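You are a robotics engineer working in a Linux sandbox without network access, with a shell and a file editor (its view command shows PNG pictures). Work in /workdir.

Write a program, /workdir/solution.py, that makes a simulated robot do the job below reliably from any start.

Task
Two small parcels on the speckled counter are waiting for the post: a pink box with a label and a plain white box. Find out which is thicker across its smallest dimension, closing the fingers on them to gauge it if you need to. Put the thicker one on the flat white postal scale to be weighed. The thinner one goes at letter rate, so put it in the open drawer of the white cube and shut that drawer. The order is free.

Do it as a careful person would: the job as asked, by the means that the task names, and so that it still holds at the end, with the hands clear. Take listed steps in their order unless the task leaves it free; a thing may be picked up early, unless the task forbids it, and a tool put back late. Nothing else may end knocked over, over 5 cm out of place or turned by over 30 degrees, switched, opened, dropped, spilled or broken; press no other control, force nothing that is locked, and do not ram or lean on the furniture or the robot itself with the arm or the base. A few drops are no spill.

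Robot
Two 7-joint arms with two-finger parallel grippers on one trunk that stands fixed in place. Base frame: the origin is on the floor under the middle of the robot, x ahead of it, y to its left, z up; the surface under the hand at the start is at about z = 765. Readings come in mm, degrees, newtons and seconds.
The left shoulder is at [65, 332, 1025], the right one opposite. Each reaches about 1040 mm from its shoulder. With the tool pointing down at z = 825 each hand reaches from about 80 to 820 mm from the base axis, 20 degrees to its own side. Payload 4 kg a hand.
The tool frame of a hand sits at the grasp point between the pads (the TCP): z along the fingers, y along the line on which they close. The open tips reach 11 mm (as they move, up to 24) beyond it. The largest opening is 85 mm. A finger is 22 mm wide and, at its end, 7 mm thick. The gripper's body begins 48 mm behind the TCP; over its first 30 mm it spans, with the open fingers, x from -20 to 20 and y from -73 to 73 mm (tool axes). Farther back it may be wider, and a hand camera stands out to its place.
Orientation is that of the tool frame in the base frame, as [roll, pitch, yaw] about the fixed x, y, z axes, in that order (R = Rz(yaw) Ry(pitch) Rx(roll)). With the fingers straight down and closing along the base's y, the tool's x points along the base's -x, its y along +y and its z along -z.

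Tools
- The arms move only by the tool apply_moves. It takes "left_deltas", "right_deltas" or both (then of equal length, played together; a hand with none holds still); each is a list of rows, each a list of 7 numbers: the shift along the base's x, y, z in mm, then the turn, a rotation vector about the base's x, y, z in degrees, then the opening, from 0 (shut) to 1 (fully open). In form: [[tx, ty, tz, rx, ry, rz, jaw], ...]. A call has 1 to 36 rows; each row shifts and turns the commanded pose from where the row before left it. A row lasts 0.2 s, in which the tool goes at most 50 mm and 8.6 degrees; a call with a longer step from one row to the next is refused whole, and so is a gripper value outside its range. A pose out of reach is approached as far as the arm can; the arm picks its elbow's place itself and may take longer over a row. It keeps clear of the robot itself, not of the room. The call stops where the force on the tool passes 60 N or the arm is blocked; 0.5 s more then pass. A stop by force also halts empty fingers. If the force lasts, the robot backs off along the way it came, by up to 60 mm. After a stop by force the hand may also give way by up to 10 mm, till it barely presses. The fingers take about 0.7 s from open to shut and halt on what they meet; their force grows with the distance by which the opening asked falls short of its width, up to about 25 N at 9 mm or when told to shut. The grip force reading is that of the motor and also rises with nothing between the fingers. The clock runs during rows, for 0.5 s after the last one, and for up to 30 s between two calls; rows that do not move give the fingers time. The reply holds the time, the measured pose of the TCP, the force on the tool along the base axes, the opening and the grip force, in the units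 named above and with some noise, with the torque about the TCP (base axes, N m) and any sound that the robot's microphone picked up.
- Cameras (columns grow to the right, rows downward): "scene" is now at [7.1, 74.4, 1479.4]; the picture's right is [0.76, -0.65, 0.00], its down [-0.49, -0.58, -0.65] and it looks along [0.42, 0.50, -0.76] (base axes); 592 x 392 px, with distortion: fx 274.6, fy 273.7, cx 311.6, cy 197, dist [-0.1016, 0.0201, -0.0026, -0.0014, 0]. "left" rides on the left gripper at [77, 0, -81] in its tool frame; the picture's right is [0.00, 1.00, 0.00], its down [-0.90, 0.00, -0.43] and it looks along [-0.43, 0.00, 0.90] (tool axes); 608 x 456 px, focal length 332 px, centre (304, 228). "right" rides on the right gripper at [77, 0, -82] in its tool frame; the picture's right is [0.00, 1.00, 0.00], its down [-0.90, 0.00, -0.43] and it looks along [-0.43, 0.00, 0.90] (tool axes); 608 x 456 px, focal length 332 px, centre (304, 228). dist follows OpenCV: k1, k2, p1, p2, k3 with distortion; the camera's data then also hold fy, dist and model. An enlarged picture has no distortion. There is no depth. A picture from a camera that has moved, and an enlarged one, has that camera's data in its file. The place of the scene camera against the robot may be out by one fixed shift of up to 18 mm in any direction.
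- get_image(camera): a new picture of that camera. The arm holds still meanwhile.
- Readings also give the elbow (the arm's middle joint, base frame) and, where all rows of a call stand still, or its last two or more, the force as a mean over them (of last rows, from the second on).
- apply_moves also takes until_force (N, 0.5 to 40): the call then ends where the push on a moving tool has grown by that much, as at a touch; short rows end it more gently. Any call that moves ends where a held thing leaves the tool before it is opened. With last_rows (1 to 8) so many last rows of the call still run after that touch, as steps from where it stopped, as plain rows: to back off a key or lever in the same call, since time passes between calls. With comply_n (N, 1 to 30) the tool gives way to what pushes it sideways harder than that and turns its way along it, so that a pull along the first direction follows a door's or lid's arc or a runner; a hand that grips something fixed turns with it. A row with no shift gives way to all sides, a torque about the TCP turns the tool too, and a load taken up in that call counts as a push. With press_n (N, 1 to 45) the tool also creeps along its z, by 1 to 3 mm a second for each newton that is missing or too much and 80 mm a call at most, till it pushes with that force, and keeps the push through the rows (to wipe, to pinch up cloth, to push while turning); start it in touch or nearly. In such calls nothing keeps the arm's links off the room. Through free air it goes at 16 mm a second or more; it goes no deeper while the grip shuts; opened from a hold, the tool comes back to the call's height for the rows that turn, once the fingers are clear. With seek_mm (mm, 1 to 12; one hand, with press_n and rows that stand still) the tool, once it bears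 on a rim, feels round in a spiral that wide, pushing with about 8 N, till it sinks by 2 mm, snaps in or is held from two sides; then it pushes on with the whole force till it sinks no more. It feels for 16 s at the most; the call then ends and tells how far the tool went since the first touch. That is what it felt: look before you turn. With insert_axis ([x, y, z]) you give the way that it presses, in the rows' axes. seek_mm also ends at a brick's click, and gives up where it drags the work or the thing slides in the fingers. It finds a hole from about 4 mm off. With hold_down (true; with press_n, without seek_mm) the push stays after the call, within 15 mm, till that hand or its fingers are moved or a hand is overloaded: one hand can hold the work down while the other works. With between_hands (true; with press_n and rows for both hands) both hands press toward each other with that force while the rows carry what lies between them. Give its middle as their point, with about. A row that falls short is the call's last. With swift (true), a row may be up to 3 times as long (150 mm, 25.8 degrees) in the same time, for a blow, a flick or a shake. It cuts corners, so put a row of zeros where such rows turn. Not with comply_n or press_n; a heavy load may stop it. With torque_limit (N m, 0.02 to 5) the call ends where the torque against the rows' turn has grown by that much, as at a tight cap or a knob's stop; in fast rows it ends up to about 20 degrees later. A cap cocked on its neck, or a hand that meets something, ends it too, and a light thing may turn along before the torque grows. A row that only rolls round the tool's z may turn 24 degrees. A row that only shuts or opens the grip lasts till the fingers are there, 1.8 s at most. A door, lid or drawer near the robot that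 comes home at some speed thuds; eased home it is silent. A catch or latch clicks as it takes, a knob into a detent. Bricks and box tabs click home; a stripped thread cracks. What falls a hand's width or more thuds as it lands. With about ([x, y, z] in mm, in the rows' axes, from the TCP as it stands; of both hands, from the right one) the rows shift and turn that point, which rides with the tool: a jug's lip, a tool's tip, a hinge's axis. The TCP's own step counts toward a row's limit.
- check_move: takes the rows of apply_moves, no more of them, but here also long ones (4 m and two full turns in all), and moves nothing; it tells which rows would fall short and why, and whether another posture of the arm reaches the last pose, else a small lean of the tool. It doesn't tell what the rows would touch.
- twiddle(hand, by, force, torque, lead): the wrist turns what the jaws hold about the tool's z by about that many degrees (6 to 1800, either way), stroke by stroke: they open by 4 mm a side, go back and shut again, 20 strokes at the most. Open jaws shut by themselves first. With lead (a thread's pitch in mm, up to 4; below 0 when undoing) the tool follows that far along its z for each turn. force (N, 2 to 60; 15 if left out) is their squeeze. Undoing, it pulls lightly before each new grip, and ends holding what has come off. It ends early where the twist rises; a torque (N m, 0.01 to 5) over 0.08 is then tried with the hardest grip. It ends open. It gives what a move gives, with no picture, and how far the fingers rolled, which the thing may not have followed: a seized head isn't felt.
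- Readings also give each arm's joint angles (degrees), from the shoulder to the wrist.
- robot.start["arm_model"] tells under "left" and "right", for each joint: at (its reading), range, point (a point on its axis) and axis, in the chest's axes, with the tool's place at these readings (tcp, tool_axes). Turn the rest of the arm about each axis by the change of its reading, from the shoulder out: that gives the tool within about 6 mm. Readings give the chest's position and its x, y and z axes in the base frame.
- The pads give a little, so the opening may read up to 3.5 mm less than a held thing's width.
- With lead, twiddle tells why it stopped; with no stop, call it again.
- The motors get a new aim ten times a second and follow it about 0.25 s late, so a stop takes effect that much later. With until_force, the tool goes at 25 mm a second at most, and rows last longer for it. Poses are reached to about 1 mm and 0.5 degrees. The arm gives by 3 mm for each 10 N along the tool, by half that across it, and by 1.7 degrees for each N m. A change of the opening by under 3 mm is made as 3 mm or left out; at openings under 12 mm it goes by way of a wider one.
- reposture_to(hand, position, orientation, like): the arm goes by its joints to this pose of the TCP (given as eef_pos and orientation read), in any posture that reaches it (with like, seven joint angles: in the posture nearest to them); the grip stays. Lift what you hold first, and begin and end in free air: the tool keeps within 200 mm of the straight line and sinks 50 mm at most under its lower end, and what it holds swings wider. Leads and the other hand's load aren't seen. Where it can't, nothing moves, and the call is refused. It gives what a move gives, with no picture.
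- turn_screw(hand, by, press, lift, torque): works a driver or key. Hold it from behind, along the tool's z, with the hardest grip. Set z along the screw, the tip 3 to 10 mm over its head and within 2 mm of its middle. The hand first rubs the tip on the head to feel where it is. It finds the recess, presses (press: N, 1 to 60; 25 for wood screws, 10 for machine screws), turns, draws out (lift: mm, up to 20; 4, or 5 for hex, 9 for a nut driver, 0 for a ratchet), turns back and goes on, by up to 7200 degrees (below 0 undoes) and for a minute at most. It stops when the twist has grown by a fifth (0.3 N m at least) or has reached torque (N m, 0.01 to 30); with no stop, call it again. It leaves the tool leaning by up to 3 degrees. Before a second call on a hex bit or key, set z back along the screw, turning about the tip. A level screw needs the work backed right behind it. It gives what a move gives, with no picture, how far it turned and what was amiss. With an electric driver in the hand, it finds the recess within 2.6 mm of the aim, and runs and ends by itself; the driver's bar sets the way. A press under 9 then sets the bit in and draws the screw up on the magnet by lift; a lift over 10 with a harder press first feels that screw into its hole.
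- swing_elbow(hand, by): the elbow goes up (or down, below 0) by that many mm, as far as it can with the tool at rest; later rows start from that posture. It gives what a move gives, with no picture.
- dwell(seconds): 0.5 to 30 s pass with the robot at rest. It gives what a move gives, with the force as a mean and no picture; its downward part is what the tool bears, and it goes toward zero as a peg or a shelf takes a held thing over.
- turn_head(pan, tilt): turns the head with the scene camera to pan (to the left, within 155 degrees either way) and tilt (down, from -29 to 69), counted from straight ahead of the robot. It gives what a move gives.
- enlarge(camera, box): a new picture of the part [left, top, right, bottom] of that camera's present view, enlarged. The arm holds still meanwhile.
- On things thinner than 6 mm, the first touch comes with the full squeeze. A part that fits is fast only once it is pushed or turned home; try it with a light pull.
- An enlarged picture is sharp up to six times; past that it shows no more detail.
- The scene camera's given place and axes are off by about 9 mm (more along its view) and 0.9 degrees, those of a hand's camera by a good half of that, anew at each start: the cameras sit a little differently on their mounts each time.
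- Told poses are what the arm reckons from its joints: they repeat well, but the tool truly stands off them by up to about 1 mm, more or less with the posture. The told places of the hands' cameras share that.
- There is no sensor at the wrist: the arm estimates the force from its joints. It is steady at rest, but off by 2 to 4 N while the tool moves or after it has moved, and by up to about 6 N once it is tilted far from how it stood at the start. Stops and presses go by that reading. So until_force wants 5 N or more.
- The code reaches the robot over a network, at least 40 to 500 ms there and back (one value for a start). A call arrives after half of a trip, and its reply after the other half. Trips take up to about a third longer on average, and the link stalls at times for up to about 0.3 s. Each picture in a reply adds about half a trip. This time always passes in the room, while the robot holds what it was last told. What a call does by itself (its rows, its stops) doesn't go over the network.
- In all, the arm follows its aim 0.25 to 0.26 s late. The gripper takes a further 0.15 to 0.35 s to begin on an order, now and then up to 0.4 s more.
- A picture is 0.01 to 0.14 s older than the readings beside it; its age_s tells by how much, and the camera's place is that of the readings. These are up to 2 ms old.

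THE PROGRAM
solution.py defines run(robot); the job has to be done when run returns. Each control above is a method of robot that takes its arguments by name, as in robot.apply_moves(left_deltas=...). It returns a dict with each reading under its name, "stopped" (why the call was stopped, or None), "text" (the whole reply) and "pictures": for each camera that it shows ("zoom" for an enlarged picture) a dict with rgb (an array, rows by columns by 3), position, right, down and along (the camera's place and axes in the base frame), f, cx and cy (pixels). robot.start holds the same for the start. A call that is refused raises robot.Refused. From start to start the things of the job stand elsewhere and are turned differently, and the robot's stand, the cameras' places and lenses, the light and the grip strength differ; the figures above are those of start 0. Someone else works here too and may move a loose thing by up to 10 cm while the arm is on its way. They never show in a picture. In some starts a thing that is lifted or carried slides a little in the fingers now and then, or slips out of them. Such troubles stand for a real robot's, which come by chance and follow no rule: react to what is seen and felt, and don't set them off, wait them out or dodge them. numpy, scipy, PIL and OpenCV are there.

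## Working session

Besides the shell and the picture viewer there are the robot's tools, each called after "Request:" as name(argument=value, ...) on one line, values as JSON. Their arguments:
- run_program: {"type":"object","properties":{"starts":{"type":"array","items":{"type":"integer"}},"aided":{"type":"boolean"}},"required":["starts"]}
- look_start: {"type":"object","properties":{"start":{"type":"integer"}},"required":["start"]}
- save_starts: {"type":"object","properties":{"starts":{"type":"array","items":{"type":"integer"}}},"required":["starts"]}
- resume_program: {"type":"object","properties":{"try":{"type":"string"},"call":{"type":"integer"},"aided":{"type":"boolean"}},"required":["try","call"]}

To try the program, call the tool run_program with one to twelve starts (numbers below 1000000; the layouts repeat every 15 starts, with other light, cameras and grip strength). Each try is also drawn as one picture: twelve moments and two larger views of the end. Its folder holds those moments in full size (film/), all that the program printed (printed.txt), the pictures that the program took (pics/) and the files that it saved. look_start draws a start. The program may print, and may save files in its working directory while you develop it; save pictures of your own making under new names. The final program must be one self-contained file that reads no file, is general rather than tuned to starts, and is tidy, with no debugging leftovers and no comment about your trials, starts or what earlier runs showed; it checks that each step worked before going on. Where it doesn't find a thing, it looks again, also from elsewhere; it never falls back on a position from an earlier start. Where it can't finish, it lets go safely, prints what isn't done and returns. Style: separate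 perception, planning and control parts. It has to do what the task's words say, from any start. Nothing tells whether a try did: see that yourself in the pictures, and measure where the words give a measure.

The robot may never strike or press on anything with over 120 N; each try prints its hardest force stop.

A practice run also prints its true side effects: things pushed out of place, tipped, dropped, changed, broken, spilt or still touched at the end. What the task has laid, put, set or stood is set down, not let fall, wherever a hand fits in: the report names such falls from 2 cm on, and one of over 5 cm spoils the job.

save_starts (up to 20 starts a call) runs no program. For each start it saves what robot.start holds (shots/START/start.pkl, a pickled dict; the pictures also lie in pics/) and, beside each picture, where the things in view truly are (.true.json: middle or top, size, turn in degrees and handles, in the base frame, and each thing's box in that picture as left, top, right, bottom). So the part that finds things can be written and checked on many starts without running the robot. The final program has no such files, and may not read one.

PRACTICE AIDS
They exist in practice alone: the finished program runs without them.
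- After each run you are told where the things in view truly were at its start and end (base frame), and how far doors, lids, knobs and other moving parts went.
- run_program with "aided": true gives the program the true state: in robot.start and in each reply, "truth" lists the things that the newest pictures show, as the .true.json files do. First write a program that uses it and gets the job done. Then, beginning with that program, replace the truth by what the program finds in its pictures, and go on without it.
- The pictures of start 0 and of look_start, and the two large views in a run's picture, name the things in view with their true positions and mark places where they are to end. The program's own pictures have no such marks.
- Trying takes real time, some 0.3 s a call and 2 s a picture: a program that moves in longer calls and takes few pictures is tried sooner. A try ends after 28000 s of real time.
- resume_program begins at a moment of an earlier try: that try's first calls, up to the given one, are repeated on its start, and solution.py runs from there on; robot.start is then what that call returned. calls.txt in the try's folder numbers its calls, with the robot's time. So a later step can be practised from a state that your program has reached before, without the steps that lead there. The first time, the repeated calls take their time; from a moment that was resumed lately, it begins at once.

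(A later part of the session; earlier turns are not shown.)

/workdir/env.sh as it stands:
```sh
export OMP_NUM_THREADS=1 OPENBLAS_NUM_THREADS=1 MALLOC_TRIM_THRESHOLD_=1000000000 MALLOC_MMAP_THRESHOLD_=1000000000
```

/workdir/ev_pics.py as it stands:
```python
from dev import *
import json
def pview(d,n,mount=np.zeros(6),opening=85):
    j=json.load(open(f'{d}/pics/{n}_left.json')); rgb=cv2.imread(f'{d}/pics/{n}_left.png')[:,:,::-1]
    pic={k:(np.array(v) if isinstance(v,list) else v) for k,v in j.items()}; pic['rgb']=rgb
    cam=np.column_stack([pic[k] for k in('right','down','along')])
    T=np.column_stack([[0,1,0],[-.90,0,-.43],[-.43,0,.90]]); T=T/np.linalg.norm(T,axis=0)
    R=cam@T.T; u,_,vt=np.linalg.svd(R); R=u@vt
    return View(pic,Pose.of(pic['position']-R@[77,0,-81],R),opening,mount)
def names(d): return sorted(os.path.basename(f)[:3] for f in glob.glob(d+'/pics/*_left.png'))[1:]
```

View /workdir/viz/in_drawer_022.png

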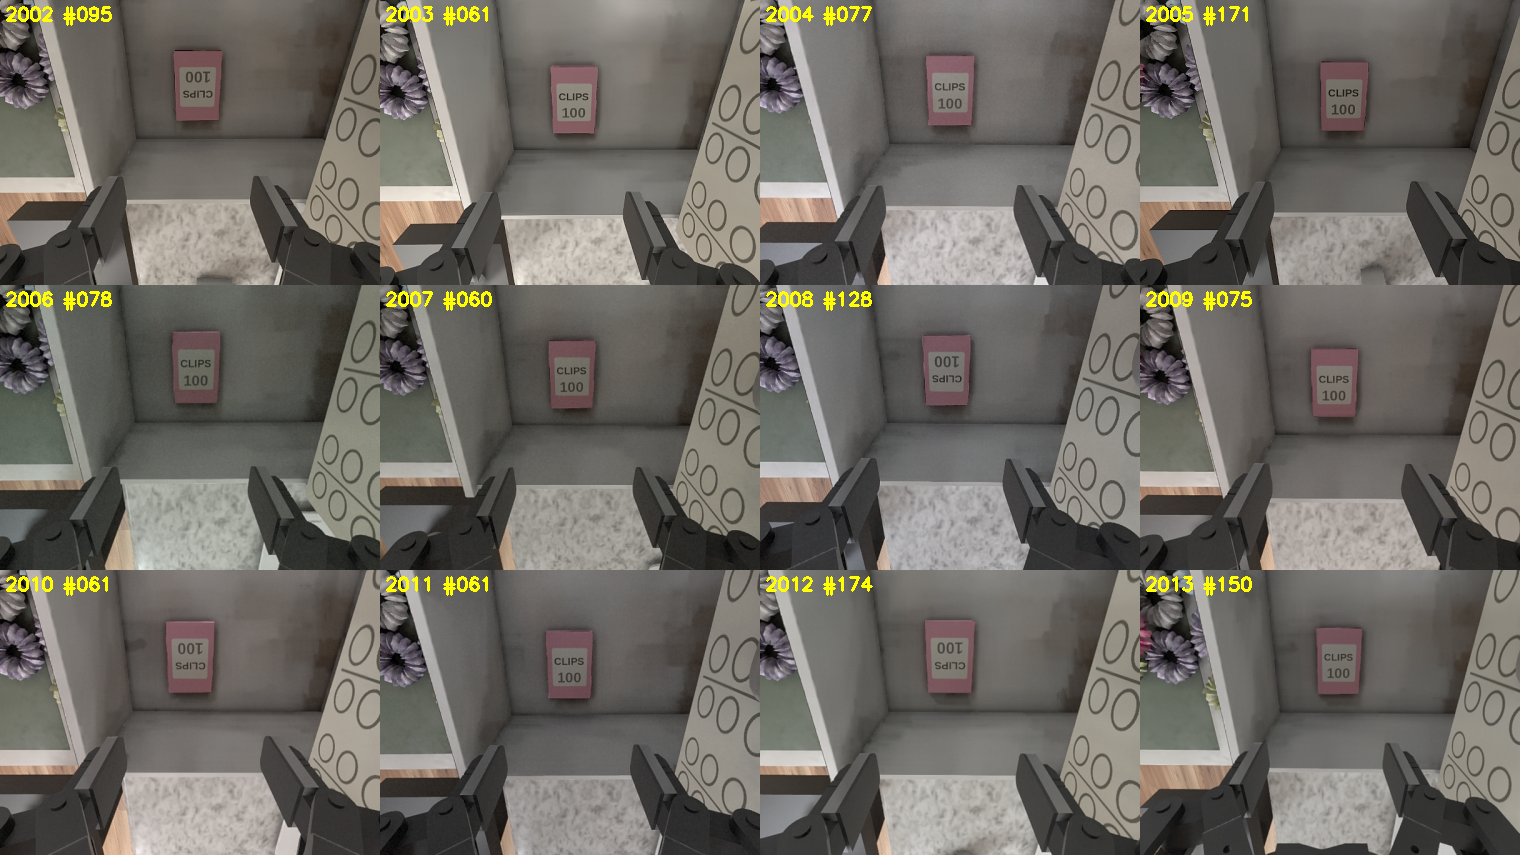

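View /workdir/viz/ends_022.png

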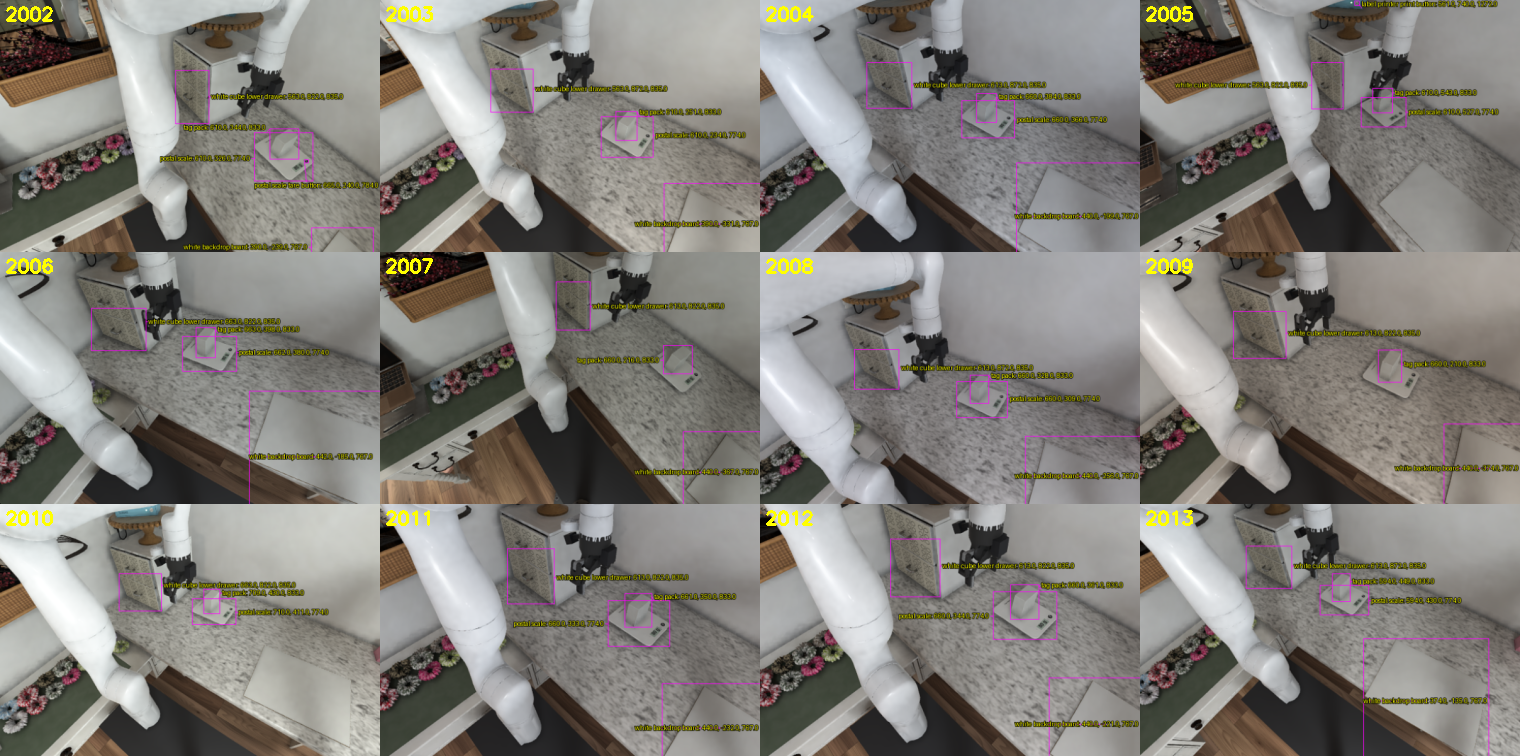

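```bash
cd /workdir && source env.sh && python3 - <<'E'
from ev_pics import *
ims=[]
for d in sorted(glob.glob('runs/021_*')):
    P=[(n,pview(d,n).hand) for n in names(d)]
    ymax=max(h.position[1] for n,h in P)
    n=[n for n,h in P if h.position[1]>ymax-90 and h.position[1]>680 and h.position[2]>930][-1]
    im=cv2.resize(cv2.imread(f'{d}/pics/{n}_left.png'),(304,228),interpolation=cv2.INTER_AREA)
    im=(255*(im/255)**.7).astype(np.uint8)
    cv2.putText(im,d[-3:]+' #'+n,(5,20),0,.6,(0,255,255),2); ims.append(im)
cv2.imwrite('viz/in_drawer_021.png',np.vstack([np.hstack(ims[i:i+4]) for i in (0,4,8)]))
E
grep -n "^import\|^from" solution.py; grep -c "open(\|truth\|pickle" solution.py; cmp solution.py runs/022_start2002/solution.py && echo unchanged
```

```text
8:import itertools
9:from contextlib import suppress
10:from dataclasses import dataclass, replace
11:from functools import cached_property, partial
13:import cv2
14:import numpy as np
15:from scipy.optimize import least_squares
16:from scipy.spatial.transform import Rotation
0
unchanged
```

View /workdir/viz/in_drawer_021.png

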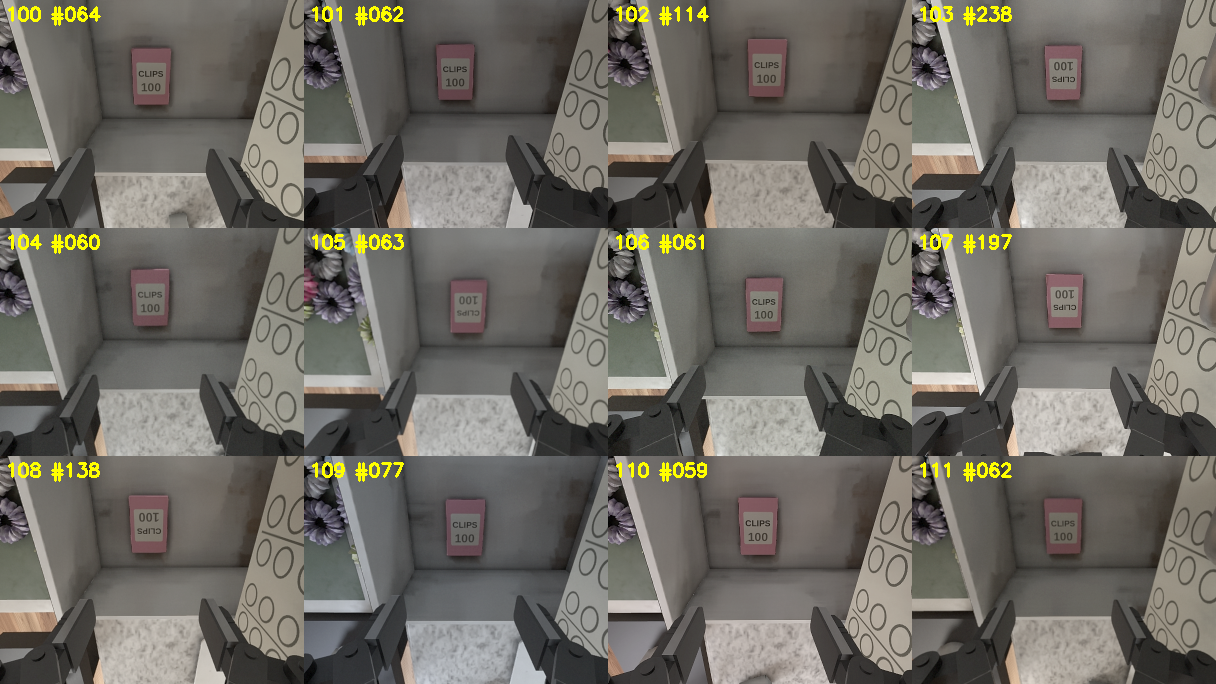

